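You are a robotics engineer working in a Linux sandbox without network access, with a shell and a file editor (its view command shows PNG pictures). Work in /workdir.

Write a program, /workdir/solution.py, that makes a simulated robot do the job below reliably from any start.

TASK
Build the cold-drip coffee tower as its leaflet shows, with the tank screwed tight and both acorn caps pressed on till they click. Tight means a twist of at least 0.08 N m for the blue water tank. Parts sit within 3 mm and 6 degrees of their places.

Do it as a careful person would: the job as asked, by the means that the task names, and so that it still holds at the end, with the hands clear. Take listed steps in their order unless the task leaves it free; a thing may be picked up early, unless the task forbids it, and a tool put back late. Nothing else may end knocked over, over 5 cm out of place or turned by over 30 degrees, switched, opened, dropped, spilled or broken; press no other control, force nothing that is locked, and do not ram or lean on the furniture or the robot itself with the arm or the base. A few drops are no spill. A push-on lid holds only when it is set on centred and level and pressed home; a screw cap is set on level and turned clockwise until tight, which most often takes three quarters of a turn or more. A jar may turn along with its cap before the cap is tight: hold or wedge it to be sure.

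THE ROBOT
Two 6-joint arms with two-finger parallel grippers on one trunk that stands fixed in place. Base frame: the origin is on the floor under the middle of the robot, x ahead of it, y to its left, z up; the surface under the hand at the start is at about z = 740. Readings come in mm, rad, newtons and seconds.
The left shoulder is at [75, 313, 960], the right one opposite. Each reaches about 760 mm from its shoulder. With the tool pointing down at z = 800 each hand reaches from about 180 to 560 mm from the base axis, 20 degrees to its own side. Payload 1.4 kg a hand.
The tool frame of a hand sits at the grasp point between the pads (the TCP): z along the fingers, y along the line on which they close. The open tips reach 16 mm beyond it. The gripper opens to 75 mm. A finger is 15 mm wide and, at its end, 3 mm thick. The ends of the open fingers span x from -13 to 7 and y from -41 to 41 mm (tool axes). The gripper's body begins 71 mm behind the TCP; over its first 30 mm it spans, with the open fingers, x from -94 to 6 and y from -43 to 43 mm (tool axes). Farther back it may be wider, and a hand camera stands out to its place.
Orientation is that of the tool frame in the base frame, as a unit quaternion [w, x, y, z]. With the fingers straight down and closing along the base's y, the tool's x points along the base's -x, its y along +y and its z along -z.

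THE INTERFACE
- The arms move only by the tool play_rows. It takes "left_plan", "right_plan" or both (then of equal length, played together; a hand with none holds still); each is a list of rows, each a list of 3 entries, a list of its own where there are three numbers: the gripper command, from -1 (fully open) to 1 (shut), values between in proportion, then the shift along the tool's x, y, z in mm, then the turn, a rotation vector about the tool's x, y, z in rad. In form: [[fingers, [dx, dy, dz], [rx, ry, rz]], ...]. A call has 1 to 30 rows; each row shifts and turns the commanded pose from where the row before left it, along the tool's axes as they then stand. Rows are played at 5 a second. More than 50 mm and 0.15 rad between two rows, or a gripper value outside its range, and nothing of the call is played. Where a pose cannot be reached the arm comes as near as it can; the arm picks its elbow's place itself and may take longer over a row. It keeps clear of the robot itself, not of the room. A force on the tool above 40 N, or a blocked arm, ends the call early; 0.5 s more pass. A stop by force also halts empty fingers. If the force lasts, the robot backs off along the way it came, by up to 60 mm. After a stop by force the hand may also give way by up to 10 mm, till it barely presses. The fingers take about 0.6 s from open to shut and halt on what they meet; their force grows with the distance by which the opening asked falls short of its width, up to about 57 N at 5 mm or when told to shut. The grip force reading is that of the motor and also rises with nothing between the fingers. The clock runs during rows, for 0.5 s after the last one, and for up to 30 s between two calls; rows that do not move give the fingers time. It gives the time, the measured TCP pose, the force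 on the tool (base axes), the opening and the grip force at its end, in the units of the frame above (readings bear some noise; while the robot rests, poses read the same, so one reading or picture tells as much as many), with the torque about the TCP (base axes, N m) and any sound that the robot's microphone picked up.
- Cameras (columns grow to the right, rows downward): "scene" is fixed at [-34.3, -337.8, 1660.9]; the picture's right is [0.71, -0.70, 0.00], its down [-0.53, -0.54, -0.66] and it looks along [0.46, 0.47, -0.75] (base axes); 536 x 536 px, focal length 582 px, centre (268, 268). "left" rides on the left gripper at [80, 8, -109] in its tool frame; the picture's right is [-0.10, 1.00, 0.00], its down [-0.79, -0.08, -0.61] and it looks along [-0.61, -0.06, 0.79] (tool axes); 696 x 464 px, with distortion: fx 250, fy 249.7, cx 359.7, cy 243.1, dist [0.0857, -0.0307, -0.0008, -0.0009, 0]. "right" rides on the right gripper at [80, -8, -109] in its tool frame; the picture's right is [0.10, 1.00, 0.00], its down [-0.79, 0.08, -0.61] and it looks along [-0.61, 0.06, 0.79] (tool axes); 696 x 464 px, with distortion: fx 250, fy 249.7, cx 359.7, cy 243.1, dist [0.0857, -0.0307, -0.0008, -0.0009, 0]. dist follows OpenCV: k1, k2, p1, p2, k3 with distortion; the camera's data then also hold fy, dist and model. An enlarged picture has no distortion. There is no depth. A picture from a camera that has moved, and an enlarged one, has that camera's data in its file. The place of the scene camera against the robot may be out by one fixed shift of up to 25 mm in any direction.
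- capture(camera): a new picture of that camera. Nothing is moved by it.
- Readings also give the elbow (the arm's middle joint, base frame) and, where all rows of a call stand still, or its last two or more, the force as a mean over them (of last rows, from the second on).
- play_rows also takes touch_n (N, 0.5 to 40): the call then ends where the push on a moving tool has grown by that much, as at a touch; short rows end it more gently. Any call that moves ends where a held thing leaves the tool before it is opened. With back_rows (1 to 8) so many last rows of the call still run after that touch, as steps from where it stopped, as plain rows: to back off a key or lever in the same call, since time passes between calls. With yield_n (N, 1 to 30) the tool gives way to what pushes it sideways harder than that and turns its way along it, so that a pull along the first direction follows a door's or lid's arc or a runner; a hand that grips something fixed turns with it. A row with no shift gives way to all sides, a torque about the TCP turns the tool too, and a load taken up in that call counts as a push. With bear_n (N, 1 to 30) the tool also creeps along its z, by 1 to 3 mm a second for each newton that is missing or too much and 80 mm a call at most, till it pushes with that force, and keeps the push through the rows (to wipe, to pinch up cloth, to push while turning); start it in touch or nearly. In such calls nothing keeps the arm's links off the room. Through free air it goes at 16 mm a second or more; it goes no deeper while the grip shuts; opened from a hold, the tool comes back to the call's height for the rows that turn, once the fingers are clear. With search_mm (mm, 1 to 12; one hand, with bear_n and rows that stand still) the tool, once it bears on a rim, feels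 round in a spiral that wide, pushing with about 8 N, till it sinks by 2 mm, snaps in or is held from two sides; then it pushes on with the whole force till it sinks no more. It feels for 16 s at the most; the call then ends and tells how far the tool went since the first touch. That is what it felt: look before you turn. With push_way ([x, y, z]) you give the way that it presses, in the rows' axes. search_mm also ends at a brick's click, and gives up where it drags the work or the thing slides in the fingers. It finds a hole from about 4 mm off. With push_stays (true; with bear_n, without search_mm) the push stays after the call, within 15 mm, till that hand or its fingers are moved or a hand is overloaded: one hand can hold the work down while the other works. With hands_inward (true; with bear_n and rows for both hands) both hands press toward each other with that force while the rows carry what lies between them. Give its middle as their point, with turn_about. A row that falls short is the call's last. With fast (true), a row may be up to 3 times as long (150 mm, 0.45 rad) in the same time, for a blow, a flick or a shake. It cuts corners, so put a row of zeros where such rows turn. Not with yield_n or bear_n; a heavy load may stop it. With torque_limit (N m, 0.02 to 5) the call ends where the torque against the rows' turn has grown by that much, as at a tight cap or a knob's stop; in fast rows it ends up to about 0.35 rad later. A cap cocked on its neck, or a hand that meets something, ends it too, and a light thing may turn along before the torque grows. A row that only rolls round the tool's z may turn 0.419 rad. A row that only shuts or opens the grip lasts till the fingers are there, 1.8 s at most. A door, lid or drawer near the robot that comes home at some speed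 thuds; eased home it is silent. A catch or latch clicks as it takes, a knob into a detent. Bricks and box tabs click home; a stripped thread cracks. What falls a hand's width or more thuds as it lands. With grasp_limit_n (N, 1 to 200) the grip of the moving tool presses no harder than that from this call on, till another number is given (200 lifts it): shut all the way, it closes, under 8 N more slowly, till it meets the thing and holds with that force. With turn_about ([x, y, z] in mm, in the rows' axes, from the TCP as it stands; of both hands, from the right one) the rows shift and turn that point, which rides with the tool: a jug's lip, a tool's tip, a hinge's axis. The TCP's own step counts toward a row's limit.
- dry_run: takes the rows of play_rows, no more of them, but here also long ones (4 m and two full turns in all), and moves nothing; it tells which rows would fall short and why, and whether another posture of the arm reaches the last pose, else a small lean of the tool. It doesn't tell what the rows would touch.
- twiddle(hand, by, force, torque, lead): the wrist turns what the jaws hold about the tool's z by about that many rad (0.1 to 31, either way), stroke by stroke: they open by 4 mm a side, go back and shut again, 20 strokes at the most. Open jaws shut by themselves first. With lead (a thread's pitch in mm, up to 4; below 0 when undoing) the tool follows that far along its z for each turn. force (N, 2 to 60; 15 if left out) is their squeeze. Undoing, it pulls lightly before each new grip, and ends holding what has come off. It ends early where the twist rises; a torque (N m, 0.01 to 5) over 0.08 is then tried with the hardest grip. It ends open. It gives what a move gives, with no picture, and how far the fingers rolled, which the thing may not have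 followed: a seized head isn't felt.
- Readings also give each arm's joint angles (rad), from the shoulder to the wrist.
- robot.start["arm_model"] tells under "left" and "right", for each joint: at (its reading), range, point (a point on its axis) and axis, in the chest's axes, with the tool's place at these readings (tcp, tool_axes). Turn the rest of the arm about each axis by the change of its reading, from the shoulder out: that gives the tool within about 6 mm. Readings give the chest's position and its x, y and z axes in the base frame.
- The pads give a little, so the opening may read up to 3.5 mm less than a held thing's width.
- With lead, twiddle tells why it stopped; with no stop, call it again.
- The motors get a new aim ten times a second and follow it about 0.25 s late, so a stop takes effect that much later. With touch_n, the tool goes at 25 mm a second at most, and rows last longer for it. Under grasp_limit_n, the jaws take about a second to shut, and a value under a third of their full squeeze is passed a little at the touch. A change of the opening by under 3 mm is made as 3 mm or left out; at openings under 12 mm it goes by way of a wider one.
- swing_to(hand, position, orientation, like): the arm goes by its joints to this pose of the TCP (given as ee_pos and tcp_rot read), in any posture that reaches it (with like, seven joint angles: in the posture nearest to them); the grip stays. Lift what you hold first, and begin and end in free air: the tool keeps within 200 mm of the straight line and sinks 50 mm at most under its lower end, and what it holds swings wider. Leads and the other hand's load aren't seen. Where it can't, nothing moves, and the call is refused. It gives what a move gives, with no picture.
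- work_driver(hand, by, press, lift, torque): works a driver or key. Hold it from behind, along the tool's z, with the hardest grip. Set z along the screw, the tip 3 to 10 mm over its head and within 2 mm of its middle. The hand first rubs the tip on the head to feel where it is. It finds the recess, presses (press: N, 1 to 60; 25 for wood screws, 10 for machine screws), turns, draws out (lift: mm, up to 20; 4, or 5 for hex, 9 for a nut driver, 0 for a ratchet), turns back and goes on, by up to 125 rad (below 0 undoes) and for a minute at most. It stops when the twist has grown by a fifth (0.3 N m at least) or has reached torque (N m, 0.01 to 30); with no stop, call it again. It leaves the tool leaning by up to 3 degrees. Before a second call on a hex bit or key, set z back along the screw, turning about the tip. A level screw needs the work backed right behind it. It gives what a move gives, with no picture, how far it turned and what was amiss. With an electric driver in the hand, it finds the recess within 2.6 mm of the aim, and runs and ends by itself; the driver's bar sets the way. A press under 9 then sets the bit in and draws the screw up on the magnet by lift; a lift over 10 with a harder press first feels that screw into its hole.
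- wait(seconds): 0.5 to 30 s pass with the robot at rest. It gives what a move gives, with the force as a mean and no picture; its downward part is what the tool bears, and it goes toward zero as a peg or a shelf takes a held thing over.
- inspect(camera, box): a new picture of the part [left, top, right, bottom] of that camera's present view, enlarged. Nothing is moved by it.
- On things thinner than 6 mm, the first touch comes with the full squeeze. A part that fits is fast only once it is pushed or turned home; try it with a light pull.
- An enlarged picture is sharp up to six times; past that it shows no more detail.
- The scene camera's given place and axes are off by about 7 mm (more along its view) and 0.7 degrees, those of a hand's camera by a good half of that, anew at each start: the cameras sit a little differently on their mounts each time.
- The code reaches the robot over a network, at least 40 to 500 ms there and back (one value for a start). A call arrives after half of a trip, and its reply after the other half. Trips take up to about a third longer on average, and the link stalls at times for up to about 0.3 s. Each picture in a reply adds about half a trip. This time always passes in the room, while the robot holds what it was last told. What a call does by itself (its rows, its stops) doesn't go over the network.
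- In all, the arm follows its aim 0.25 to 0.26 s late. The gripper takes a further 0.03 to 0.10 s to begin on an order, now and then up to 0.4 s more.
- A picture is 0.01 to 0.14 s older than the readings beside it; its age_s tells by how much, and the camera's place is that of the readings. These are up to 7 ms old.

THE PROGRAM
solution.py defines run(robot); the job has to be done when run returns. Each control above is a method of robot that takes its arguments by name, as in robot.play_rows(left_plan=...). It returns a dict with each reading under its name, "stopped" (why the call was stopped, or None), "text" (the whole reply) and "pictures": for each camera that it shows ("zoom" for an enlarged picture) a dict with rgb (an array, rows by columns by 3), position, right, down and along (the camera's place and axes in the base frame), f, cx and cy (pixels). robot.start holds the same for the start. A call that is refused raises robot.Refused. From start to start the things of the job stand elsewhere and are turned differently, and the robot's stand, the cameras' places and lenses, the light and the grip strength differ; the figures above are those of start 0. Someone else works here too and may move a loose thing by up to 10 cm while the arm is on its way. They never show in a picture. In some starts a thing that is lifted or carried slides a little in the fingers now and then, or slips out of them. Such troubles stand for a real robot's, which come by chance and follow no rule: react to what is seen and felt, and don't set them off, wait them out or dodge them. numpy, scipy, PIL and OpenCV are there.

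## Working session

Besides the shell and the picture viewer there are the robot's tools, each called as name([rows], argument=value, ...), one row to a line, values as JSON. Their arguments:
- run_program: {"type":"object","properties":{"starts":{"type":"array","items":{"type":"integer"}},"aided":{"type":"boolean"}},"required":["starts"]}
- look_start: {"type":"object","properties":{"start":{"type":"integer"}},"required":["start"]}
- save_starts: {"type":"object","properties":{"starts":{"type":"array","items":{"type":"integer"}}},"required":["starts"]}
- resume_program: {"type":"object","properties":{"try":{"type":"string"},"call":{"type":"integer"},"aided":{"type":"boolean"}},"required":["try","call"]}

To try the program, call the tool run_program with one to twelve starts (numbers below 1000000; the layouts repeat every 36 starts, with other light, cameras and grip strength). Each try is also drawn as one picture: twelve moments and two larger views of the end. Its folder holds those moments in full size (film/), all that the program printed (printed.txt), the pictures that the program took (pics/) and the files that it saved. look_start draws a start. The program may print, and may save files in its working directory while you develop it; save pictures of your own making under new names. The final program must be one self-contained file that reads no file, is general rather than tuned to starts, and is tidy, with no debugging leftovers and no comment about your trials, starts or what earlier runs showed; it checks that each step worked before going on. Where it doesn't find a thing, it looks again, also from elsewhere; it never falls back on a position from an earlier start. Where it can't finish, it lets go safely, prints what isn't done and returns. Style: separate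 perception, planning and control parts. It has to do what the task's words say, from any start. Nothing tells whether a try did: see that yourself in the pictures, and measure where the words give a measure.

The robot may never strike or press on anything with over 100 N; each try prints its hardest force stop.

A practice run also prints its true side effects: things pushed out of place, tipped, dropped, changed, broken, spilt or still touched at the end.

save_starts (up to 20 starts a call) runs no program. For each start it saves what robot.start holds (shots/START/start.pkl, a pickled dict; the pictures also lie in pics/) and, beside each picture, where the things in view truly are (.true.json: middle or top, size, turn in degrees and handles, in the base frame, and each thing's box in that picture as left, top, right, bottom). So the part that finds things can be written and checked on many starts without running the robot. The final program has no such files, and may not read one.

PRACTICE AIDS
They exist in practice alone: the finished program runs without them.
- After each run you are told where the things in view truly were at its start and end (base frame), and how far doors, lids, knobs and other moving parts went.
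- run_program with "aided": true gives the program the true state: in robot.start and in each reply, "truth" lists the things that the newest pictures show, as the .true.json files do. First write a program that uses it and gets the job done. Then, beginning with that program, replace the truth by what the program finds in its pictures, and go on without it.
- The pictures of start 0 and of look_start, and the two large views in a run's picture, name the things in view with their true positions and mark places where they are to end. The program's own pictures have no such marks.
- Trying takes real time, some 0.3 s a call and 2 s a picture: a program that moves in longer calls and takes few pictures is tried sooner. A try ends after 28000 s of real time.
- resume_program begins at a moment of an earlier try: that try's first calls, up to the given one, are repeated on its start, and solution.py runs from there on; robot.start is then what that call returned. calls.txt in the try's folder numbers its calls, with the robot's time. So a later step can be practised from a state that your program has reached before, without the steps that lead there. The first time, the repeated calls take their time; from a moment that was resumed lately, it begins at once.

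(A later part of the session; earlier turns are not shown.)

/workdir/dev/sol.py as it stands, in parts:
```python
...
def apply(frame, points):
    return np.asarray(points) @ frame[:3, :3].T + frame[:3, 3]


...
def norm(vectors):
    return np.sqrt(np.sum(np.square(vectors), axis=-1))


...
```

```bash
cd /workdir && cat src/30_kit.py src/44_scene.py && cat dev/t12.py dev/acts.py dev/variants.txt dev/harness.py
```

```text
# ======================================================================================
# The kit and the hands
# ======================================================================================

POST_X = 64.0
PLAY = 0.6
JAW_GAP = 7.0
DOME_CENTRE = 11.3
DOME = [(8.45 * np.cos(angle), DOME_CENTRE + 8.45 * np.sin(angle)) for angle in np.arange(0, 90, 15) * DEG]
SHAPES = {
    "base": Plate(179, 99.5, 26, 7.7, [(-POST_X, 6.4, 16, False), (POST_X, 6.4, 16, False), (0, 28.3, 16, False)]),
    "round-hole shelf": Plate(159.5, 57.5, 10, 4.5,
                              [(-POST_X, 5.6, 10, False), (POST_X, 5.6, 10, False), (0, 24.5, 10, False)]),
    "square-hole shelf": Plate(159.5, 47.5, 10, 4.5,
                               [(-POST_X, 5.6, 10, False), (POST_X, 5.6, 10, False), (0, 9.5, 10, True)]),
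    "rack": Plate(230, 52, 22, 4.4),
    "block": Plate(160, 55, 40, 4),
    "cork pad": Lathe([(0, 0), (25.9, 0), (27.4, 1.5), (27.4, 7.8), (26.2, 9), (0, 9)], [3]),
    "carafe": Lathe([(0, 0), (24.8, 0), (27.25, 2.6), (27.25, 42), (21, 54), (21, 60), (18.2, 60), (18.2, 54),
                     (24.45, 41.3), (24.45, 4), (0, 4)], [5, 6], clear=True),
    "funnel": Lathe([(4.9, 0), (16, 0), (17.4, 1.4), (17.4, 8), (23, 8), (23, 20), (4.9, 8)], [5, 6]),
    "two-pin post": Lathe([(0, 0), (3.8, 0), (5, 1.2), (5, 14), (9, 14), (9, 98), (5, 98), (5, 120.8), (3.8, 122),
                           (0, 122)], [5, 7]),
    "collar": Lathe([(21.45, 0), (22.7, 0), (23.9, 1.2), (23.9, 7), (28, 7), (28, 15), (22.55, 15), (21.45, 11.5)],
                    [5, 6]),
    "cup": Lathe([(0, 0), (18.8, 0), (20.8, 2), (20.8, 24), (26, 24), (26, 60), (23.1, 60), (23.1, 27), (18, 27),
                  (18, 4), (0, 4)], [5, 6], clear=True),
    "filter": Lathe([(0, 0), (16.3, 0), (17.3, 1), (17.3, 3), (2.5, 3), (2.5, 36), (6, 36), (6, 49), (5, 50), (0, 50)],
                    [3, 7]),
    "dish": Lathe([(5.9, 0), (21.3, 0), (22.5, 1.3), (22.5, 6), (26, 6), (26, 15), (23.35, 15), (22.2, 8.8), (5.9, 7)],
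                  [5, 6, 8]),
    "socket post": Lathe([(0, 0), (9, 0), (9, 86), (5, 86), (5, 103.8), (3.8, 105), (0, 105)], [2, 4]),
    "acorn cap": Lathe([(0, 0), (8.45, 0), *DOME, (0, 19.75)], [2]),
    "valve": Keyed([(0, 0), (1.5, 0), (3.5, 9), (3.5, 31), (14, 31), (14, 46), (9.5, 46), (9.5, 33), (0, 33)],
                   [5, 6], 8.9, 11, 31),
    "tank": Lathe([(0, 0), (9, 0), (9, 10), (28.05, 10), (28.05, 60.7), (25.2, 60.7), (25.2, 14), (0, 14)], [4, 5],
                  clear=True),
    "lid": Lathe([(0, 0), (23.1, 0), (24.6, 1.5), (24.6, 6), (28, 6), (28, 10), (27, 11), (7, 11), (7, 22.5),
                  (5.5, 24), (0, 24)], [5, 8]),
}

RACKED = [("two-pin post", 90, 8), ("two-pin post", 30, 8), ("socket post", -30, 6), ("socket post", -90, 6)]
TRAY = [cuboid((-58, 58), (-80, 80), (0, 4)), cuboid((-47, -37), (-80, 80), (0, 12)), cuboid((37, 47), (-80, 80), (0, 12))]
CORK_STAND = Lathe([(0, 0), (25, 0), (25, 12), (0, 12)])


class Part(NamedTuple):
    host: str  # the part of the tower that takes it
    seat: float  # the height of its foot over its host's foot
    width: float  # what it measures between the jaws
    tips: tuple  # heights over its foot at which the fingertips may end, the best first
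    squeeze: float
    period: float = 0.0  # the turn that brings it onto itself; 0 if it is round
    rim: float = -np.inf  # the height over its seated foot at which the fingertips would meet the tower
    lead: float = 0.0  # how far it goes into its host before the fit gets close
    proud: float = 0.0  # how far it may stand above its seat till it is pressed or screwed home
    gap: float = JAW_GAP  # how far each open jaw stands off it

    @property
    def depth(self):
        """How far above its seat it is clear of its host."""
        return SHAPES[self.host].height - self.seat

    @property
    def entry(self):
        """How far above its seat it has to be centred."""
        return self.depth - self.lead


PARTS = {
    "cork pad": Part("base", 10, 54.8, (4.5,), 20, rim=16),
    "carafe": Part("base", 19, 54.5, (24,), 20),
    "funnel": Part("carafe", 52, 46, (10,), 20),
    "two-pin post": Part("base", 12, 18, (68, 76), 30),
    "round-hole shelf": Part("two-pin post", 98, 57.5, (-2, -5, 2), 35, np.pi),
    "collar": Part("round-hole shelf", 3, 56, (9.5,), 25, rim=7),
    "cup": Part("collar", -9, 52, (40,), 20),
    "filter": Part("cup", 4, 12, (39,), 20, lead=33, gap=4),
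    "dish": Part("cup", 54, 52, (8,), 20, rim=6),
    "socket post": Part("two-pin post", 108, 18, (56, 64), 30),
    "square-hole shelf": Part("socket post", 86, 47.5, (-2, -5, 2), 35, np.pi),
    "acorn cap": Part("socket post", 96, 16.9, (4,), 55, rim=0, proud=1.5),
    "valve": Part("square-hole shelf", -21, 28, (34,), 30, np.pi / 2, rim=31, lead=9),
    "tank": Part("valve", 37.5, 56.1, (38,), 15, proud=4.5),
    "lid": Part("tank", 54.7, 14, (13.5,), 25),
}
POSTS = ("two-pin post", "socket post")
PAIRED = (*POSTS, "acorn cap")
BURIED = ("cork pad", "filter")
# The leaflet's steps: each part, and the end of the tower that it goes to (0 for the middle).
BASE = ("base", 0)
STEPS = [(name, end) for name in PARTS for end in ((1, -1) if name in PAIRED else (0,))]

# A finger in tool axes, with y counted outward from its pad.
FINGER_END = [(7, 0, 16), (7, 3, 16), (-5, 0, 16), (-5, 3, 16), (-19, 0, 0), (-19, 5, 0),
              (7, 0, -11), (7, 7, -11), (-27, 0, -11), (-27, 7, -11)]
FINGER_ROOT = [(7, 0, -11), (7, 7, -11), (-27, 0, -11), (-27, 7, -11), (7, 23.5, -50), (-90, 23.5, -53), (-90, 4, -53),
               (7, 4.5, -66), (7, 23.5, -66), (-93, 4.5, -66), (-93, 23.5, -66)]
FINGERS = {side: [Convex(np.multiply(FINGER_END, [1, side, 1]), 5), Convex(np.multiply(FINGER_ROOT, [1, side, 1]), 11)]
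           for side in (-1, 1)}
PALM = [cuboid((-94, 7), (-45, 45), (-92, -62)), cuboid((-76, -12), (-32, 32), (-200, -92), 20),
        cuboid((-12, 80), (-12, 12), (-135, -117))]
LINKS = [cuboid((-45, 310), (-45, 45), (-45, 45), 45), cuboid((-35, 285), (-35, 35), (-35, 70), 30),
         cuboid((-35, 105), (-36, 36), (-40, 40), 25)]
PINCH = np.array([2.0, 0.0, 14.0])
CAMERA_CASE = cuboid((-21, 21), (-17, 17), (-28, -0.5))
# The edges that the left camera sees on its own open gripper; the right one is its mirror image.
GRIPPER_EDGES = [[(7, 40.7, 13.3), (7, 44.7, -9.6)], [(7, -40.6, 13.3), (7, -44.6, -9.6)],
                 [(7, 46.8, -15.3), (7, 60.1, -47.3)], [(7, -46.7, -15.3), (7, -60.1, -47.3)],
                 [(7, 8, -62.4), (7, 25, -62.4)], [(7, 34, -67.3), (7, 57, -67.3)], [(7, -44, -61), (7, -59, -61)]]


class Setback(Exception):
    """A step didn't come out as planned."""


class Lost(Setback):
    """A thing isn't where it was taken to be."""

    def __init__(self, thing):
        super().__init__(f"the {thing.name} isn't where it should be")
        self.thing = thing


class Scene:
    """What is known of the table: the things of the kit, the tower so far and the fixed surroundings."""
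    # For each thing that can be found by itself: its foot's height over the table, and the support that proves it.
    FINDABLE = {"base": (0, 0.5), "round-hole shelf": (12, 0.55), "square-hole shelf": (12, 0.6), "rack": (0, 0.5),
                "block": (0, 0.45), "cork pad": (12, 0.33), "carafe": (0, 0.35), "funnel": (0, 0.45), "collar": (0, 0.45),
                "cup": (0, 0.32), "filter": (0, 0.35), "dish": (0, 0.4), "valve": (9, 0.4), "tank": (30, 0.35),
                "lid": (0, 0.42), "acorn cap": (0, 0.42)}
    WALL_Y = 700.0

    def __init__(self, hands):
        self.hands, self.things, self.tower, self.tray = hands, [], {}, None
        self.fixtures = [(cuboid((200, 1200), (-900, 900), (600, TABLE_Z), 500), np.eye(4)),
                         (cuboid((-500, 1200), (self.WALL_Y, 900), (0, 2000), 500), np.eye(4))]

    def named(self, name):
        return [thing for thing in self.things if thing.name == name]

    def loose(self, name):
        return [thing for thing in self.named(name) if thing not in self.tower.values()]

    def held_by(self, hand):
        return [thing for thing in self.things if thing.parent is hand]

    def screens(self):
        """All that a camera can't see through."""
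        solids = [(thing.shape, thing.pose) for thing in self.things if not thing.shape.clear]
        return solids + [solid for hand in self.hands.values() for solid in hand.solids()]

    def stand(self, thing, frame, doubt=2.0):
        """Notes that a thing stands upright at a pose, with a doubt (mm, degrees) as to where on the table."""
        thing.settle(upright(frame), (doubt, doubt, 0.5, 0, 0, doubt * isinstance(thing.shape, Plate)))
        if thing not in self.things:
            self.things.append(thing)

    def forget(self, thing):
        self.things = [other for other in self.things if other is not thing]
        self.tower = {step: part for step, part in self.tower.items() if part is not thing}

    def seat(self, name, end):
        """Where a part belongs, and the part of the tower that takes it."""
        part = PARTS[name]
        hosts = [(host, at) for (kind, at), host in self.tower.items() if kind == part.host and at * end >= 0]
        mouths = [apply(host.pose, (0 if at else end * POST_X, 0, part.seat + part.entry)) for host, at in hosts]
        along = mouths[0] - mouths[1] if len(hosts) == 2 else hosts[0][0].pose[:3, 0]
        return pose(np.mean(mouths, axis=0) - part.entry * UP, np.arctan2(along[1], along[0]) * UP), hosts[0][0]

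    def straighten(self):
        """Expects the tower to stand plumb where its base was last seen, with each part within the play of its seat."""
        for step, thing in self.tower.items():
            if thing.name == "base":
                self.stand(thing, shifted(thing.pose, (TABLE_Z - thing.position[2]) * UP))
            else:
                (seat, host), part = self.seat(*step), PARTS[thing.name]
                height = np.clip(thing.position[2] - seat[2, 3], 0, part.proud)
                spread = (PLAY, PLAY, 1.0 if part.proud else 0.4, 0.5, 0.5, 0.7 * bool(part.period))
                thing.settle(shifted(seat, height * UP), spread, host)

    def place_camera(self, view):
        """Finds the play of a view's arm from the known things in it."""
        screens = [(thing.shape, thing.pose) for thing in self.things if not thing.shape.clear]
        Fit([view.hand]).add([view], self.things, screens + view.hand.solids(), search=True)

    def examine(self, views, name, frame, doubt):
        """Fits an upright thing near a pose to the views; gives its support and its pose."""
        body = Body(name, SHAPES[name])
        body.settle(frame, (doubt, doubt, 0.5, 0, 0, 2 * isinstance(body.shape, Plate)))
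        others = [thing for thing in self.things if thing.name != name or norm(thing.position - body.position) > 10]
        screens = [(thing.shape, thing.pose) for thing in [body, *others] if not thing.shape.clear]
        fit = Fit([body])
        for view in views:
            fit.add([view], [body], view.hand.solids() + screens)
        fit.refine((4, 3, 2))
        support = fit.support(body)
        body.deviation[2] = 0
        return support, body.pose

    def sightings(self, finder, name, rigour):
        """The poses in which the finder's views show a thing of a kind on its holder or on the table, the surest first."""
        holder, proof = self.FINDABLE[name]
        for foot in sorted({holder, 0}, reverse=True):
            frames = finder.propose(SHAPES[name], TABLE_Z + foot, 8 if name == "acorn cap" else 3)
            found = sorted((self.examine(finder.views, name, frame, 3) for frame in frames), key=lambda option: -option[0])
            if found[0][0] > rigour * proof:
                return [frame for support, frame in found if support > rigour * proof]
        return []

    def posts_in_rack(self, views, name):
        """The poses of the racked posts of a kind; two of a kind share an end, the one that the views bear out."""
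        options = [(0, [])]
        for rack, way in itertools.product(self.named("rack"), (1, -1)):
            posts = [(kind, *self.examine(views, kind, rack.pose @ pose((way * along, 0, foot)), 1.5))
                     for kind, along, foot in RACKED]
            options.append((sum(support for _, support, _ in posts),
                            [frame for kind, support, frame in posts if kind == name and support > 0.4]))
        return max(options, key=lambda option: option[0])[1]

    def missing(self):
        return [name for name in [*self.FINDABLE, *POSTS] if len(self.named(name)) < 1 + (name in PAIRED)]

    def take_stock(self, views, rigour=1.0):
        """Looks in the views for all that is missing of the kit, asking for a share of the usual proof."""
        finder = Finder(views, (250, -340), (850, 730))
        for name in self.missing():
            for frame in self.posts_in_rack(views, name) if name in POSTS else self.sightings(finder, name, rigour):
                if name in self.missing() and all(norm(frame[:3, 3] - thing.position) > 10 for thing in self.things):
                    self.stand(Body(name, SHAPES[name]), frame)

    def add_holders(self):
        """Adds what the cork and the shelves lie on, and turns the valve's hidden square as its block is turned."""
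        cork, lower, upper, valve, block = (self.named(name)[0] for name in (
            "cork pad", "round-hole shelf", "square-hole shelf", "valve", "block"))
        self.tray = pose([*(lower.position + upper.position)[:2] / 2, TABLE_Z], lower.pose[:3, :3])
        self.fixtures += [(piece, self.tray) for piece in TRAY] + [(CORK_STAND, pose([*cork.position[:2], TABLE_Z]))]
        self.stand(valve, pose(valve.position, block.pose[:3, :3]))

    def found_tower(self):
        """Makes the base the tower's first part, with its end 1 to the left."""
        base = self.named("base")[0]
        self.stand(base, pose(base.position, yaw_of(base.pose) % np.pi * UP))
        self.tower = {BASE: base, **self.tower}
        self.straighten()

    def add_leaflet(self, spots):
        """Adds the leaflet as a slab: the leaning plane that holds the most spots of texture behind the kit."""
        spots = spots[np.all((spots > (600, -60, TABLE_Z + 30)) & (spots < (1050, self.WALL_Y - 40, 1050)), axis=1)]
        triples = spots[np.random.default_rng(0).integers(len(spots), size=(500, 3))]
        normals = unit(np.cross(triples[:, 1] - triples[:, 0], triples[:, 2] - triples[:, 0]))
        on_plane = np.abs(np.einsum("nmi,ni->nm", spots - triples[:, :1], normals)) < 5
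        spots = spots[on_plane[np.argmax(on_plane.sum(axis=1) * (np.abs(normals[:, 0]) > 0.6))]]
        normal = np.linalg.svd(spots - spots.mean(axis=0), full_matrices=False)[2][2]
        normal *= np.sign(normal[0])
        level = unit(np.cross(UP, normal))
        frame = pose(spots.mean(axis=0), np.c_[normal, level, np.cross(normal, level)])
        low, high = np.percentile(apply(inverse(frame), spots), (0.5, 99.5), axis=0)
        self.fixtures.append((cuboid((0, 60), (low[1] - 40, high[1] + 40), (-300, high[2] + 60), 500), frame))


class Eyes:
    """Takes pictures with the hand cameras and brings the scene into line with them."""

    def __init__(self, robot, scene):
        self.robot, self.scene = robot, scene

    def view(self, hand, box):
        return View(self.robot.inspect(camera=hand.name, box=box)["pictures"]["zoom"], hand)

    def close_up(self, hand, points):
        """An enlarged view that takes in the points."""
        lens = self.robot.start["pictures"][hand.name]
        size = np.array(lens["rgb"].shape[1::-1])
        local = apply(inverse(hand.pose @ hand.mount), points)
        pixels = local[:, :2] / np.maximum(local[:, 2:], 20) * lens["f"] + (lens["cx"], lens["cy"])
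        margin = 22 * lens["f"] / np.median(norm(local))
        half = size / 2 * np.clip(np.max((np.ptp(pixels, axis=0) + 2 * margin) / size), 1 / 5.5, 1)
        centre = np.clip((pixels.min(axis=0) + pixels.max(axis=0)) / 2, half, size - half)
        return self.view(hand, np.rint([*(centre - half), *(centre + half)]).astype(int).tolist())

    def look(self, hands, points, groups):
        """Fits groups of bodies to close-ups of the points, beginning with the camera that gives the better fit."""
        views = [self.close_up(hand, points) for hand in hands]
        fit = Fit(list(dict.fromkeys([*hands, *(link for group in groups for body in group for link in body.lineage())])))
        before, results = fit.state(), []
        for order in itertools.permutations(views[::-1]):
            fit.restore(before)
            fit.seek(order, groups, self.scene.screens)
            supports = [fit.support(*group, view=view) for group in groups for view in views]
            results.append((sum(supports), fit.state()))
            if min(supports) > 0.7:
                break
        fit.restore(max(results, key=lambda result: result[0])[1])
        return fit
def job():
    import fcntl
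    with open('/workdir/dev/variants.txt', 'r+') as f:
        fcntl.flock(f, fcntl.LOCK_EX); lines = f.read().split('\n'); f.seek(0); f.truncate(); f.write('\n'.join(lines[1:]))
    return lines[0]
BEDS = {'52': ('053_start52', 123, 876), '54': ('053_start54', 132, 970)}
class Boom(Exception): pass
def run(robot):
    real = sys.stdout; code = job(); bed = BEDS[os.getcwd().split('start')[-1]]; B = begin_at(robot, *bed); S = B.scene; arm = B.arms['left']
    DEV['truth'] = robot.start['truth']; step = DEV['step'] = ('tank', 0); tank = S.tower[step]; rng = np.random.default_rng(2)
    st = dict(i=-1, T=DEV['truth'], off=np.zeros(3), free=False)
    def say(*a): print(*a); print(*a, file=real)
    def rim(): return np.array(truth('valve')['centre']) + st['off']
    def chk(label):
        A, C = ({t['name']: t for t in T if 'post' not in t['name'] and 'cap' not in t['name'] and not (st['free'] and 'valve' in t['name'])} for T in (st['T'], DEV['truth'])); st['T'] = DEV['truth']
        j = max(abs((A[k]['yaw'] - C[k]['yaw'] + 180) % 360 - 180) for k in A if k in C), max(norm(np.subtract(A[k]['centre'], C[k]['centre'])) for k in A if k in C)
        print('G', st['i'], label, apply(inverse(arm.hand.pose), rim()), '%d/%d' % j, arm.hand.opening, *['%d,%d,%d/%d/%d' % (*truth(n)['centre'], truth(n)['yaw'], truth(n)['tilt']) for n in ('valve', 'base') if truth(n)])
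        if j[0] > 9 or j[1] > 15 or B.sounds:
            say('JOLT', st['i'], label, '%d/%d' % j, *B.sounds)
            if j[1] > 15 or B.sounds: raise Boom
    def look():
        h = -B.look_at_tower(arm, tank, step)[2]; st['off'] = tank.position + 60.7 * UP - truth('valve')['centre']; return h
    def head(): return bearing('left', rim()) - 10 * DEG
    def target(tilt=35, below=20, dh=0): return tool_pose(rim() - below * UP, tilt * DEG, head() + dh * DEG) @ pose(-PINCH)
    def cycles(n, turn=15, harsh=0.7, squeeze=15, **g):
        for i in range(n):
            st['i'] = i; tool = target(**g); arm.steer(tool, PINCH, 1.0, 2.0, tries=2); chk('steer'); arm.shut(squeeze); chk('shut')
            if not arm.grips(56.1): say('NO GRIP', i); raise Boom
            a = rng.uniform(0, 7); d = np.array([5 * np.cos(a), 5 * np.sin(a), rng.uniform(-6, 1)]) * harsh
            goal = shifted(turned(tool, -rng.uniform(0, turn) * DEG * UP, rim()), d)
            arm.follow([arm.command + arm.hand.joints_for(goal)[0] - arm.hand.joints_for(tool)[0]], 36); chk('move'); arm.open(75); chk('open')
        say('NONE in', n)
    def transfer(**g):
        t0 = next(t for t in lib0.load('/workdir/runs/' + bed[0])[0]['r']['truth'] if 'valve' in t['name']); st['free'] = True
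        arm.steer(target(**g), PINCH, 1.0, 2.0, tries=2); arm.shut(15); chk('take'); arm.slide(shifted(arm.hand.pose, 55 * UP)); chk('lift')
        def goal(h, k=0):
            v = truth('valve'); c = np.array(v['centre']); turn = wrapped((t0['yaw'] - v['yaw']) * DEG, np.pi / 2) + k * np.pi / 2
            return shifted(turned(arm.hand.pose, turn * UP, c), t0['centre'] - c + h * UP)
        tool = max((goal(60, k) for k in range(4)), key=lambda T: arm.hand.joints_for(T)[1])
        S.forget(tank); S.forget(S.tower[('valve', 0)]); B.rest(B.arms['right'])
        arm.slide(shifted(tool, 190 * UP), 30); arm.slide(tool, 30)
        for h in (45, 36, 25, 10, 0): arm.lower(goal(h), apply(inverse(arm.hand.pose), truth('valve')['centre']), t0['centre'][2] + 22); chk('lower')
        arm.ease(); arm.open(75); chk('put'); st['free'] = False; say('put', truth('valve')['centre'], t0['centre'])
    exec(open('/workdir/dev/acts.py').read(), env := {**globals(), **locals()})
    try:
        arm.nudge(rng.uniform(-1, 1, 3), PINCH, arm.hand.pose); arm.shut(4); arm.open(75); chk('first'); look()
        h0 = np.arctan2(arm.hand.pose[1, 2], arm.hand.pose[0, 2])
        arm.trace([turned(arm.hand.pose, a * UP, tank.position) for a in np.linspace(0, head() - h0, 10)], Arm.BRISK)
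        exec(code, env)
    except Boom: pass
    except Exception as e: fail(); say('EXC', st['i'], str(e)[-130:])
def stir(n, excess=5, tilt=35, depth=12, pace=8):
    arm.slide(shifted(arm.hand.pose, 45 * UP)); arm.shut(10)
    tool = tool_pose(rim() - depth * UP, tilt * DEG, head()) @ pose((-7, 0, -16))
    skin = np.vstack([apply(tool, FINGERS[s][0].skin) for s in FINGERS]) - rim(); skin = skin[skin[:, 2] < 0] * LEVEL
    centre = (skin.max(0) + skin.min(0)) / 2; tool = shifted(tool, -centre); skin -= centre
    arm.steer(shifted(tool, 22 * UP), PINCH, 2, 3); arm.steer(tool, PINCH, 2, 1.5); chk('in')
    for i in range(n):
        for q in range(4):
            st['i'] = (i, q); ways = [rot(-a * UP)[:, 0] for a in np.linspace(q, q + 1, 8) * np.pi / 2]
            arm.trace([shifted(tool, u * (25.2 + excess - (skin @ u).max())) for u in ways], pace); chk('stir')
        if i % 2 == 1 or i == n - 1: arm.slide(tool); say('orbit', i, 'height %.1f' % look())
def wiggle(n, squeeze=15, **g):
    tool = target(**g); arm.steer(tool, PINCH, 1.0, 2.0, tries=2); arm.shut(squeeze); chk('shut'); tool = arm.hand.pose; r = rim()
    for i in range(n):
        st['i'] = i; tools = [arm.hand.pose]
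        for k in range(4): tools.append(shifted(turned(tool, rng.uniform(-5, 5) * DEG * UP, r), [*rng.uniform(-2, 2, 2), (3, -2)[k % 2]]))
        arm.trace([blend(a, b, s) for a, b in zip(tools, tools[1:]) for s in (0.1, 0.5, 0.9)], 5); chk('wiggle')
    say('NONE in wiggles', n)
transfer(dh=-14); cycles(40)
# appended to the program in development
import sys, os, pickle, time, traceback
sys.path.insert(0, '/workdir/dev')
import lib0
cv2.setNumThreads(1)
np.set_printoptions(precision=1, suppress=True, linewidth=220)
DEV = dict(n=0, calls=0, t=0.0)
class Rec(lib0.Rec):
    def _put(s, name, kw, r):
        DEV['calls'] += name != 'start'; DEV['t'] = r.get('time_s', DEV['t'])
        if r.get('truth'): DEV['truth'] = r['truth']
        extra = [l for l in r.get('text', '').split('\n') if l and not l.startswith(('left', 'right', 'chest', 'time', 'head'))]
        if name not in ('inspect', 'start', 'capture') and (extra or r.get('stopped')): print('   TEXT', DEV['calls'], r.get('stopped'), extra)
        super()._put(name, kw, r)
def overlay(view, outlines):
    im = np.ascontiguousarray(view.image[..., ::-1])
    for o in outlines:
        if o.view is view:
            for a, k in zip(o.project()[0], o.matches()):
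                if np.all(np.abs(a) < 5000): cv2.circle(im, (int(a[0]*16), int(a[1]*16)), 14, (0,255,0) if k else (0,0,255), -1, cv2.LINE_AA, 4)
    return im[::-1, ::-1]
def six(T): return np.r_[T[:3, 3], rotvec(T) / DEG]
def dump(obj, name):
    import types
    mod = sys.modules.setdefault('sol', types.ModuleType('sol'))
    for k, v in list(globals().items()):
        if isinstance(v, type) and v.__module__ in (__name__, 'sol'): v.__module__ = 'sol'; setattr(mod, k, v)
    class P(pickle.Pickler):
        def persistent_id(s, o):
            if isinstance(o, (Lathe, Plate)): return next((k for k, v in SHAPES.items() if v is o), None)
    with open(name, 'wb') as f: P(f).dump(obj)
def undump(name):
    class U(pickle.Unpickler):
        def persistent_load(s, k): return SHAPES[k]
        def find_class(s, m, n): return globals()[n] if m == 'sol' else super().find_class(m, n)
    return U(open(name, 'rb')).load()
def wrap(cls, name):
    def deco(f):
        old = getattr(cls, name); setattr(cls, name, lambda *a, **k: f(old, *a, **k))
    return deco
@wrap(Eyes, 'close_up')
def _(old, self, *a, **k):
    v = old(self, *a, **k); DEV.setdefault('views', []).append((v, DEV['calls'])); return v
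@wrap(Eyes, 'look')
def _(old, self, hands, points, groups, *a, **k):
    DEV['n'] += 1; DEV['views'] = []; t = time.process_time(); thing = groups[-1][-1]; before = thing.pose
    dump((self.scene, hands, points, groups), 'L/%03d.pkl' % DEV['n'])
    fit = old(self, hands, points, groups, *a, **k)
    line = '  look %d c%d t%.0f cpu%.1f %s sup %.2f moved %s' % (DEV['n'], DEV['calls'], DEV['t'], time.process_time() - t, thing.name[:7], fit.support(thing), np.r_[thing.position - before[:3, 3], rotvec(thing.pose @ inverse(before)) / DEG])
    if len(groups) > 1:
        line += ' tower ' + ' '.join('%d' % (100 * fit.support(b)) for b in groups[0])
        if DEV.get('step'): line += ' off seat %s tilt %.1f' % (thing.position - self.scene.seat(*DEV['step'])[0][:3, 3], tilt_of(thing.pose) / DEG)
    line += ' hand ' + ' '.join('%.1f' % norm(h.deviation) for h in hands)
    print(line)
    cv2.imwrite('L/%03d.jpg' % DEV['n'], np.hstack([cv2.resize(overlay(v, fit.outlines), (696, 464)) for v, _ in DEV['views']]))
    pickle.dump([(c, v.nominal_focal, v.centre) for v, c in DEV['views']], open('L/%03d.views' % DEV['n'], 'wb'))
    return fit
@wrap(Arm, 'steer')
def _(old, self, tool, point, *a, **k):
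    c = DEV['calls']; r = old(self, tool, point, *a, **k)
    print('   steer', DEV['calls'] - c, r, apply(self.hand.pose, point) - apply(tool, point), 'rot', rotvec(self.hand.pose @ inverse(tool)) / DEG); return r
@wrap(Arm, 'lower')
def _(old, self, tool, point, *a, **k):
    c = DEV['calls']; DEV['trail'] = []; r = old(self, tool, point, *a, **k)
    print('   lower', DEV['calls'] - c, r, ' '.join('%.1f,%.1f,%.1f' % tuple(-m) for m in DEV['trail'] + [self.miss(tool, point)]), 'rot', rotvec(self.hand.pose @ inverse(tool)) / DEG); return r
@wrap(Arm, 'correction')
def _(old, self, shift, point, tool):
    DEV.setdefault('trail', []).append(self.miss(tool, point)); return old(self, shift, point, tool)
@wrap(Builder, 'stroke')
def _(old, self, arm, tool, foot, span, near, idle):
    DEV['tw'] = []; i = np.median(idle[-20:] or [0.1]); r = old(self, arm, tool, foot, span, near, idle)
    print('   twists c%d span %.0f idle %.0f' % (DEV['calls'], span / DEG, 100 * i), *DEV['tw'], r, *self.sounds); return r
@wrap(Arm, 'twist')
def _(old, self):
    r = old(self); s, b = (truth('square'), truth('base')) if 'truth' in DEV else (None, None)
    DEV['tw'].append('%.0f' % (100 * r) + ('/%d' % ((s['yaw'] - b['yaw'] + 90) % 180 - 90) if s and b else '')); return r
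@wrap(Builder, 'build')
def _(old, self, step):
    DEV['step'] = step; print('STEP', step)
    try: r = old(self, step)
    except Exception: fail(); raise
    checkpoint(self, STEPS.index(step)); return r
@wrap(Builder, 'survey')
def _(old, self):
    try: r = old(self)
    except Exception: fail(); raise
    checkpoint(self, 'survey'); return r
@wrap(Builder, 'press_home')
def _(old, self, arm, *a, **k):
    DEV['trail'] = []; r = old(self, arm, *a, **k)
    print('   press', bool(self.sounds), 3 * len(DEV['trail']), 'N', self.sounds, ' '.join('%.1f,%.1f,%.1f' % tuple(-m) for m in DEV['trail'][1:])); return r
@wrap(Arm, 'call')
def _(old, self, *a, **k):
    self.robot.tag = dict(h=self.hand.name, before=self.command, where=[f.name for f in traceback.extract_stack()[-14:] if f.name not in ('_', '<lambda>')]); return old(self, *a, **k)
@wrap(Arm, 'shut')
def _(old, self, *a, **k):
    p = self.hand.pose; r = old(self, *a, **k); T = self.hand.pose
    print('   shut', self.hand.name, self.hand.opening, 'tilt %.0f head %.0f' % (np.arccos(-T[2,2]) / DEG, np.arctan2(T[1,2], T[0,2]) / DEG), 'hand moved', six(inverse(p) @ T)); return r
def begin(robot, state=None):
    sys.stdout = open('out.txt', 'w', buffering=1); os.makedirs('L', exist_ok=True)
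    robot = Rec(robot); B = Builder(robot)
    if state:
        scene, arms, B.left_by, B.taken_at = undump(state); B.hands = scene.hands; B.scene = B.eyes.scene = scene
        for n, arm in B.arms.items():
            arm.hand, arm.hands = B.hands[n], list(B.hands.values()); arm.command, arm.jaws, arm.in_step = arms[n]
    return B
def checkpoint(B, name):
    dump((B.scene, {n: (a.command, a.jaws, a.in_step) for n, a in B.arms.items()}, B.left_by, B.taken_at), 'L/state_%s.pkl' % name); print('CHECKPOINT', name, 'call', DEV['calls'], 't', DEV['t'], 'cpu %.0f' % time.process_time(), 'rss', __import__('resource').getrusage(0).ru_maxrss // 1024, time.strftime('%H:%M'))
def fail():
    e = sys.exc_info()[1]; print('FAIL', repr(e), [(f.name, f.lineno) for f in traceback.extract_tb(e.__traceback__) if f.name not in ('_', '<lambda>')])
def begin_at(robot, run, look, call, hand='left', jaws=1.0):
    robot.start['pictures'] = {h: robot.capture(camera=h)['pictures'][h] for h in HANDS}
    B = begin(robot); L = lib0.load('/workdir/runs/' + run)
    scene = undump('/workdir/runs/%s/L/%03d.pkl' % (run, look))[0]; B.hands = scene.hands; B.scene = B.eyes.scene = scene
    for n, arm in B.arms.items():
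        arm.hand, arm.hands = B.hands[n], list(B.hands.values()); arm.hand.read(robot.start)
        arm.command = next((e['tag']['before'] for e in L[call + 1:] if e['name'] != 'inspect' and e['tag']['h'] == n), arm.hand.joints)
    B.arms[hand].jaws = jaws
    return B
def truth(name): return next((t for t in DEV['truth'] if name in t['name']), None)
```

resume_program(try="053_start54", call=970, aided=true)

```text
start 54: the program ran to its end; ended at 1314 s after 43 calls; force stops 0; side effects: tower block tipped; picture: runs/064_start54/film.png
truly, at the start (base frame, mm): tower base middle [563.0, 202.0, 753.0], turned -118.0 degrees; cork pad middle [372.0, 606.0, 756.0], turned -123.0 degrees; small carafe middle [345.0, 517.0, 770.0], turned -95.0 degrees; carafe funnel middle [365.0, 393.0, 750.0], turned -83.0 degrees; two-pin post middle [621.0, 12.0, 809.0], turned -86.0 degrees; two-pin post middle [625.0, -48.0, 809.0], turned -86.0 degrees; round-hole shelf middle [493.0, 477.0, 757.0], turned -77.0 degrees; brass collar middle [412.0, 312.0, 747.0], turned -100.0 degrees; amber brew cup middle [370.0, 220.0, 770.0], turned -97.0 degrees; stemmed filter middle [414.0, 136.0, 765.0], turned -88.0 degrees; drip dish middle [383.0, 56.0, 747.0], turned -94.0 degrees; socket post middle [629.0, -108.0, 798.0], turned -86.0 degrees; socket post middle [633.0, -168.0, 798.0], turned -86.0 degrees; square-hole shelf middle [584.0, 498.0, 757.0], turned -77.0 degrees; drip valve middle [507.0, -16.0, 772.0], turned -106.0 degrees; tank lid middle [460.0, -222.0, 752.0], turned -89.0 degrees
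truly, at the end (base frame, mm): tower base middle [563.0, 202.0, 753.0], turned -118.0 degrees; cork pad middle [563.0, 202.0, 754.0], turned -166.0 degrees; small carafe middle [563.0, 203.0, 789.0], turned -144.0 degrees; carafe funnel middle [458.0, 306.0, 750.0], turned -55.0 degrees; two-pin post middle [532.0, 146.0, 813.0], turned -79.0 degrees; round-hole shelf middle [563.0, 202.0, 855.0], turned -119.0 degrees; brass collar middle [563.0, 202.0, 860.0], turned -111.0 degrees; amber brew cup middle [563.0, 203.0, 874.0], turned -95.0 degrees; stemmed filter middle [563.0, 203.0, 873.0], turned -61.0 degrees; drip dish middle [563.0, 203.0, 905.0], turned -69.0 degrees; socket post middle [594.0, 259.0, 912.0], turned -34.0 degrees; socket post middle [532.0, 146.0, 912.0], turned -48.0 degrees; square-hole shelf middle [562.0, 203.0, 951.0], turned -118.0 degrees; drip valve middle [417.0, -1.0, 767.0], turned -103.0 degrees; tank lid middle [460.0, -222.0, 752.0], turned -89.0 degrees; acorn cap middle [594.0, 259.0, 966.0], turned -61.0 degrees
put [417.0, -1.0, 767.0] [507.0, -16.0, 772.0]
NO GRIP 0
```

```bash
cd /workdir && ls dev | head -80 | tr '\n' ' '; echo; cat dev/throws.py | head -60; ls runs | tr '\n' ' ' | cut -c1-5000
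```

```text
__pycache__ acts.py allp.py bench.py brief.py cache_051_start1.pkl cache_051_start13.pkl cache_051_start14.pkl cache_051_start17.pkl cache_051_start2.pkl cache_051_start4.pkl cache_051_start5.pkl cache_051_start7.pkl cache_051_start8.pkl cache_051_start9.pkl cache_053_start36.pkl cache_053_start39.pkl cache_053_start42.pkl cache_053_start46.pkl cache_053_start48.pkl cache_053_start51.pkl cache_053_start52.pkl cache_053_start54.pkl cache_053_start55.pkl cache_053_start83.pkl cal.py calerr.py calv.py caps.py data.py dims.py e1.py e2.py ed.py events.py fitkin.py gaps.py harness.py heights.py jolts.py lib0.py margins.py mkscene.py mock.py mockall.sh models.py near.py ortho.py perview.py plantest.py plot.py radial.py rd.py recal.py relook.py replay.py resurvey.py resweep.py rims.py seq.py sfm.py shape.py shape2.py shelfmap.py slides.py sol.py stale.py strokes.py surv.py sway.py t1.py t10.py t11.py t12.py t2.py t3.py t4.py t4_tail.py t5.py t5_tail.py 
import sys,glob; sys.path.insert(0,'/workdir/dev')
import lib0,numpy as np
np.set_printoptions(precision=0,suppress=True)
for d in sorted(glob.glob('/workdir/runs/0[2-9]*')):
    n=d.split('/')[-1]
    if n[:3]<sys.argv[1] or n[:3] in ('045','047','048','049'): continue
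    try: L=lib0.load(d)
    except Exception: continue
    prev=None
    for i,e in enumerate(L):
        r=e['r']
        if 'left_ee_pos' not in r or not r.get('truth'): continue
        T={t['name']:t for t in r['truth']}; P=lib0.readpose(r,'left')
        if prev and 'drip valve' in prev[0] and prev[0]['drip valve']['centre'][2]>940 and prev[1][2,3]>985 and 'square-hole shelf' in prev[0]:
            A=prev[0]; ks=[k for k in T if k in A and 'post' not in k and 'cap' not in k and 'lid' not in k and 'valve' not in k]
            mv=max(np.linalg.norm(np.subtract(T[k]['centre'],A[k]['centre'])) for k in ks); yw=max(abs((T[k]['yaw']-A[k]['yaw']+180)%360-180) for k in ks if 'shelf' not in k)
            if mv>12 or yw>6:
                y=prev[1][:3,1]; h=np.cross(y,[0,0,1]); R=np.array([h,y,[0,0,1]]); p=e['kw'].get('left_plan') or [[0]]
                dv=lambda k: R@np.subtract(T[k]['centre'],A[k]['centre']) if k in T and k in A else None
                print(n,i,(e['tag'] or {}).get('where',['',''])[-2],'w %.0f>%.0f'%(prev[2],r['left_width']),'head %.0f'%np.degrees(np.arctan2(h[1],h[0])),'hand',R@(P-prev[1])[:3,3],'shelf',dv('square-hole shelf'),'base',dv('tower base'),(r['stopped'] or '')[:22]); break
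        prev=(T,P,r['left_width'])
002_start0 003_start0 004_start0 004_start1 005_start1 006_start1 007_start1 008_start10 008_start11 008_start12 008_start13 008_start2 008_start3 008_start4 008_start5 008_start6 008_start7 008_start8 008_start9 009_start8 009_start9 010_start8 011_start1 011_start11 011_start8 011_start9 012_start2 012_start5 012_start8 012_start9 013_start2 013_start8 013_start9 014_start2 014_start8 014_start9 015_start10 015_start4 016_start0 016_start11 016_start13 016_start14 016_start17 016_start18 016_start3 016_start4 016_start6 016_start7 017_start13 018_start13 019_start13 020_start13 021_start13 022_start13 023_start0 023_start11 023_start13 023_start14 023_start17 023_start18 023_start3 023_start4 023_start6 023_start7 024_start13 025_start17 026_start17 027_start17 028_start17 029_start17 030_start17 031_start17 032_start17 033_start17 034_start17 035_start17 036_start11 037_start17 038_start17 039_start17 040_start17 041_start17 042_start17 043_start11 044_start11 045_start13 045_start14 045_start17 045_start7 046_start17 047_start17 048_start0 048_start11 048_start13 048_start14 048_start17 048_start4 048_start47 048_start53 048_start6 048_start7 049_start0 049_start11 049_start13 049_start14 049_start17 049_start7 050_start14 050_start17 050_start7 051_start1 051_start13 051_start14 051_start17 051_start2 051_start4 051_start5 051_start7 051_start8 051_start9 052_start9 053_start36 053_start39 053_start42 053_start46 053_start48 053_start51 053_start52 053_start54 053_start55 053_start83 054_start52 055_start54 056_start54 057_start54 058_start54 059_start54 060_start54 061_start54 062_start54 063_start54 064_start54 
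```

```bash
cd /workdir && for r in runs/051_* runs/053_*; do echo $r $(grep -c twists $r/out.txt) $(grep twists $r/out.txt | tail -1 | cut -c1-110); done; python3 -c "import mujoco; print(mujoco.__version__)" 2>&1 | tail -1
```

```text
runs/051_start1 12 twists c957 span 100 idle 12 17/-4 31/-7 37/-11 True
runs/051_start13 7 twists c854 span 105 idle 3 9/-1 12/-1 14/-1 15/-1 14/-1 12/-1 5/-1 7/-1 False
runs/051_start14 14 twists c1090 span 85 idle 2 13/0 16/-1 11/-2 13/-3 16/-3 23/-6 True
runs/051_start17 0
runs/051_start2 13 twists c1002 span 90 idle 9 15/0 22/0 12/0 15/0 17/0 16/0 20/-1 20/-2 26/-3 22/-4 24/-5 32/-10 True
runs/051_start4 12 twists c1122 span 95 idle 2 5/-1 4/-1 4/-1 5/-1 8/-1 -0/-1 1/-1 8/-1 8/-1 2/-1 4/-1 5/-1 10/-1 15/-2 14/-3
runs/051_start5 0
runs/051_start7 12 twists c957 span 100 idle -3 6/0 -1/-1 8/-1 1/-1 6/-1 6/-3 9/-4 11/-9 33/-12 True
runs/051_start8 16 twists c1013 span 75 idle 5 17/-2 27/-4 31/-8 True
runs/051_start9 0
runs/053_start36 13 twists c1016 span 90 idle -6 -6/0 -3/0 -4/0 -8/0 -4/0 -2/0 -0/0 9/-1 7/-1 7/-2 13/-2 12/-5 True
runs/053_start39 13 twists c1112 span 95 idle 12 26/-2 23/-3 19/-4 36/-8 42/-11 True
runs/053_start42 14 twists c1012 span 85 idle 12 17/-1 28/-1 22/-2 25/-2 20/-4 20/-5 29/-9 45/-12 True
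runs/053_start46 4 twists c1074 span 115 idle -14 17/0 True
runs/053_start48 0
runs/053_start51 12 twists c1032 span 100 idle 6 5/-1 9/-1 3/-1 2/-1 -2/-2 6/-4 4/-5 8/-7 25/-11 37/-14 True
runs/053_start52 2 twists c876 span 100 idle 1 7/-1 -5/-1 -8/-1 -13/-1 -6/-1 -8/-1 -1/-1 False
runs/053_start54 7 twists c970 span 100 idle 7 3/-1 2/-1 1/-1 2/-1 -3/-1 1/-1 -4/-1 False
runs/053_start55 15 twists c1217 span 80 idle 5 20/-1 15/-2 21/-2 15/-7 27/-11 24/-16 True pop
runs/053_start83 0
3.10.0
```

```bash
mkdir -p /workdir/dev/toy && cd /workdir/dev/toy && cat > mc.py <<'E'
import mujoco, numpy as np, sys, time
from scipy.spatial.transform import Rotation as R
FE=np.array([(7, 0, 16), (7, 3, 16), (-5, 0, 16), (-5, 3, 16), (-19, 0, 0), (-19, 5, 0),(7, 0, -11), (7, 7, -11), (-27, 0, -11), (-27, 7, -11)])/1000
def box(*h): 
    h=np.array(h)/1000; return dict(xml='type="box" size="%g %g %g"'%tuple(h), sup=lambda d:np.abs(d)@h)
def cyl(r,h):
    r/=1000;h/=1000; return dict(xml='type="cylinder" size="%g %g"'%(r,h), sup=lambda d:r*np.hypot(d[:,0],d[:,1])+h*np.abs(d[:,2]))
mesh=dict(xml='type="mesh" mesh="f"',sup=lambda d:(d@FE.T).max(1))
def test(name,A,B,axis,spread,n=60000,spin=np.pi,flags='',tilt=(1e-5,1e-1)):
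    m=mujoco.MjModel.from_xml_string(f'<mujoco><option><flag {flags}/></option><asset><mesh name="f" vertex="{" ".join(map(str,FE.ravel()))}"/></asset><worldbody><body pos=".5 .2 1"><freejoint/><geom {A["xml"]}/></body><body><freejoint/><geom {B["xml"]}/></body></worldbody></mujoco>')
    d=mujoco.MjData(m); g=np.random.default_rng(0); a=np.eye(3)[axis]
    t=np.exp(g.uniform(*np.log(tilt),n)); s=g.uniform(-spin,spin,n)
    Q=R.from_rotvec(g.normal(size=(n,3))*t[:,None])*R.from_rotvec(s[:,None]*a)
    pen=np.exp(g.uniform(np.log(1e-9),np.log(3e-4),n))
    p=g.uniform(-1,1,(n,3))*np.array(spread)/1000; p[:,axis]=A['sup'](a[None])+B['sup'](Q.inv().apply(-a))-pen
    W=R.from_rotvec(g.uniform(0,7,n)[:,None]*[0,0,1]); q=np.c_[np.tile([.5,.2,1],(n,1)),np.roll(W.as_quat(),1,1),W.apply(p)+[.5,.2,1],np.roll((W*Q).as_quat(),1,1)]
    bad=[];hit=0
    for i in range(n):
        d.qpos[:]=q[i]; mujoco.mj_kinematics(m,d); mujoco.mj_collision(m,d)
        if d.ncon:
            hit+=1; k=d.contact.dist.argmin()
            if d.contact.dist[k]<-pen[i]-1e-3: bad.append((pen[i],t[i],s[i],-1000*d.contact.dist[k],*W[i].inv().apply(d.contact.frame[k,:3])))
    print(name,flags,'contacts',hit,'bad',len(bad))
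    for b in bad[:5]: print('    pen %.0e tilt %.0e spin %.2f depth %.1f n %.1f %.1f %.1f'%b)
if __name__=='__main__':
  for fl in ('multiccd="enable"','multiccd="disable"'):
    test('facet-mesh',box(5,1.4,25),mesh,1,(5,0,20),flags=fl)
    test('facet-padbox',box(5,1.4,25),box(7,1.5,14),1,(5,0,25),flags=fl)
    test('cylside-mesh',cyl(28,25),mesh,1,(3,0,20),flags=fl)
    test('cylside-box',cyl(28,25),box(7,1.5,14),1,(3,0,20),flags=fl)
    test('shelf-disc',box(20,7,5),cyl(14,1),2,(14,14,0),flags=fl)
    test('shelf-ringbox',box(20,7,5),box(2.5,2.2,7),2,(20,7,0),flags=fl)
    test('hole-shank',box(20,7,5),box(8.9,8.9,10),1,(1,0,5),spin=0.02,flags=fl)
E
timeout 500 python3 mc.py 2>&1 | head -80
```

```text
facet-mesh multiccd="enable" contacts 25381 bad 0
facet-padbox multiccd="enable" contacts 27324 bad 0
cylside-mesh multiccd="enable" contacts 18965 bad 0
cylside-box multiccd="enable" contacts 19958 bad 0
shelf-disc multiccd="enable" contacts 36731 bad 0
shelf-ringbox multiccd="enable" contacts 54438 bad 0
hole-shank multiccd="enable" contacts 24723 bad 0
facet-mesh multiccd="disable" contacts 25381 bad 0
facet-padbox multiccd="disable" contacts 27324 bad 0
cylside-mesh multiccd="disable" contacts 18965 bad 0
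cylside-box multiccd="disable" contacts 19958 bad 0
shelf-disc multiccd="disable" contacts 36731 bad 0
shelf-ringbox multiccd="disable" contacts 54438 bad 0
hole-shank multiccd="disable" contacts 24723 bad 0
```

```bash
cd /workdir/dev/toy && cat > mc2.py <<'E'
from mc import *
def gen(name,A,B,n=3000,flags='',margin=0,near=False):
    m=mujoco.MjModel.from_xml_string(f'<mujoco><option><flag {flags}/></option><default><geom margin="{margin}"/></default><asset><mesh name="f" vertex="{" ".join(map(str,FE.ravel()))}"/></asset><worldbody><body pos=".5 .2 1"><freejoint/><geom {A["xml"]}/></body><body><freejoint/><geom {B["xml"]}/></body></worldbody></mujoco>')
    d=mujoco.MjData(m); g=np.random.default_rng(0); bad=[]; tot=0
    def depth(p):
        d.qpos[7:10]=d.qpos[:3]+p; mujoco.mj_kinematics(m,d); mujoco.mj_collision(m,d)
        return -d.contact.dist.min() if d.ncon else -1
    for i in range(n):
        Q=R.from_rotvec(g.normal(size=3)*np.exp(g.uniform(np.log(1e-3),np.log(.3))))*R.from_rotvec([0,g.uniform(-3,3),0]) if near else R.random(random_state=g)
        d.qpos[10:]=np.roll(Q.as_quat(),1); u=g.normal(size=3)*([1,.3,2] if near else 1); u/=np.linalg.norm(u); lo,hi=0,0.15
        for _ in range(26):
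            mid=(lo+hi)/2
            if depth(u*mid)>0: lo=mid
            else: hi=mid
        for pen in (1e-8,1e-7,1e-6,3e-6,1e-5,1e-4,5e-4):
            x=depth(u*(lo-pen)); tot+=1
            if x>pen+1.5e-3: bad.append((pen,1000*x,*d.contact.frame[d.contact.dist.argmin(),:3]))
    print(name,'near' if near else 'any','margin',margin,'bad',len(bad),'of',tot, [(p,sum(b[0]==p for b in bad)) for p in sorted({b[0] for b in bad})])
    for b in sorted(bad,key=lambda b:-b[1])[:2]: print('    pen %.0e depth %.1f n %.1f %.1f %.1f'%b)
cap=dict(xml='type="capsule" size=".004 .02"')
for margin in (0,0.0005):
  for near in (False,True):
    gen('facet-mesh',box(5,1.4,25),mesh,margin=margin,near=near)
    gen('facet-padbox',box(5,1.4,25),box(7,1.5,14),margin=margin,near=near)
    gen('cyl-mesh',cyl(28,2),mesh,margin=margin,near=near)
    gen('cyl-box',cyl(28,2),box(7,1.5,14),margin=margin,near=near)
    gen('facet-capsule',box(5,1.4,25),cap,margin=margin,near=near)
E
timeout 550 python3 mc2.py 2>&1 | head -80
```

```text
facet-mesh any margin 0 bad 0 of 21000 []
facet-padbox any margin 0 bad 35 of 21000 [(1e-08, 5), (1e-07, 5), (1e-06, 5), (3e-06, 5), (1e-05, 5), (0.0001, 5), (0.0005, 5)]
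    pen 5e-04 depth 12.2 n -0.9 0.5 -0.0
    pen 1e-04 depth 12.2 n -0.9 0.5 -0.0
cyl-mesh any margin 0 bad 6 of 21000 [(1e-08, 2), (1e-07, 2), (1e-06, 2)]
    pen 1e-06 depth 10.9 n 0.6 -0.6 0.6
    pen 1e-07 depth 10.9 n 0.6 -0.6 0.6
cyl-box any margin 0 bad 0 of 21000 []
facet-capsule any margin 0 bad 7 of 21000 [(1e-08, 1), (1e-07, 1), (1e-06, 1), (3e-06, 1), (1e-05, 1), (0.0001, 1), (0.0005, 1)]
    pen 1e-08 depth 3.1 n 0.0 -1.0 0.0
    pen 1e-07 depth 3.1 n 0.0 -1.0 0.0
facet-mesh near margin 0 bad 0 of 21000 []
facet-padbox near margin 0 bad 0 of 21000 []
cyl-mesh near margin 0 bad 0 of 21000 []
cyl-box near margin 0 bad 0 of 21000 []
facet-capsule near margin 0 bad 0 of 21000 []
facet-mesh any margin 0.0005 bad 0 of 21000 []
facet-padbox any margin 0.0005 bad 147 of 21000 [(1e-08, 23), (1e-07, 23), (1e-06, 23), (3e-06, 23), (1e-05, 23), (0.0001, 22), (0.0005, 10)]
    pen 1e-08 depth 36.0 n 0.7 0.8 -0.0
    pen 1e-07 depth 36.0 n 0.7 0.8 -0.0
cyl-mesh any margin 0.0005 bad 0 of 21000 []
cyl-box any margin 0.0005 bad 0 of 21000 []
facet-capsule any margin 0.0005 bad 7 of 21000 [(1e-08, 1), (1e-07, 1), (1e-06, 1), (3e-06, 1), (1e-05, 1), (0.0001, 1), (0.0005, 1)]
    pen 1e-08 depth 3.1 n 0.0 -1.0 0.0
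    pen 1e-07 depth 3.1 n 0.0 -1.0 0.0
facet-mesh near margin 0.0005 bad 0 of 21000 []
facet-padbox near margin 0.0005 bad 221 of 21000 [(1e-08, 34), (1e-07, 34), (1e-06, 34), (3e-06, 34), (1e-05, 34), (0.0001, 29), (0.0005, 22)]
    pen 1e-04 depth 33.2 n -0.6 0.0 0.8
    pen 1e-05 depth 33.1 n -0.6 0.0 0.8
cyl-mesh near margin 0.0005 bad 0 of 21000 []
cyl-box near margin 0.0005 bad 0 of 21000 []
facet-capsule near margin 0.0005 bad 0 of 21000 []
```

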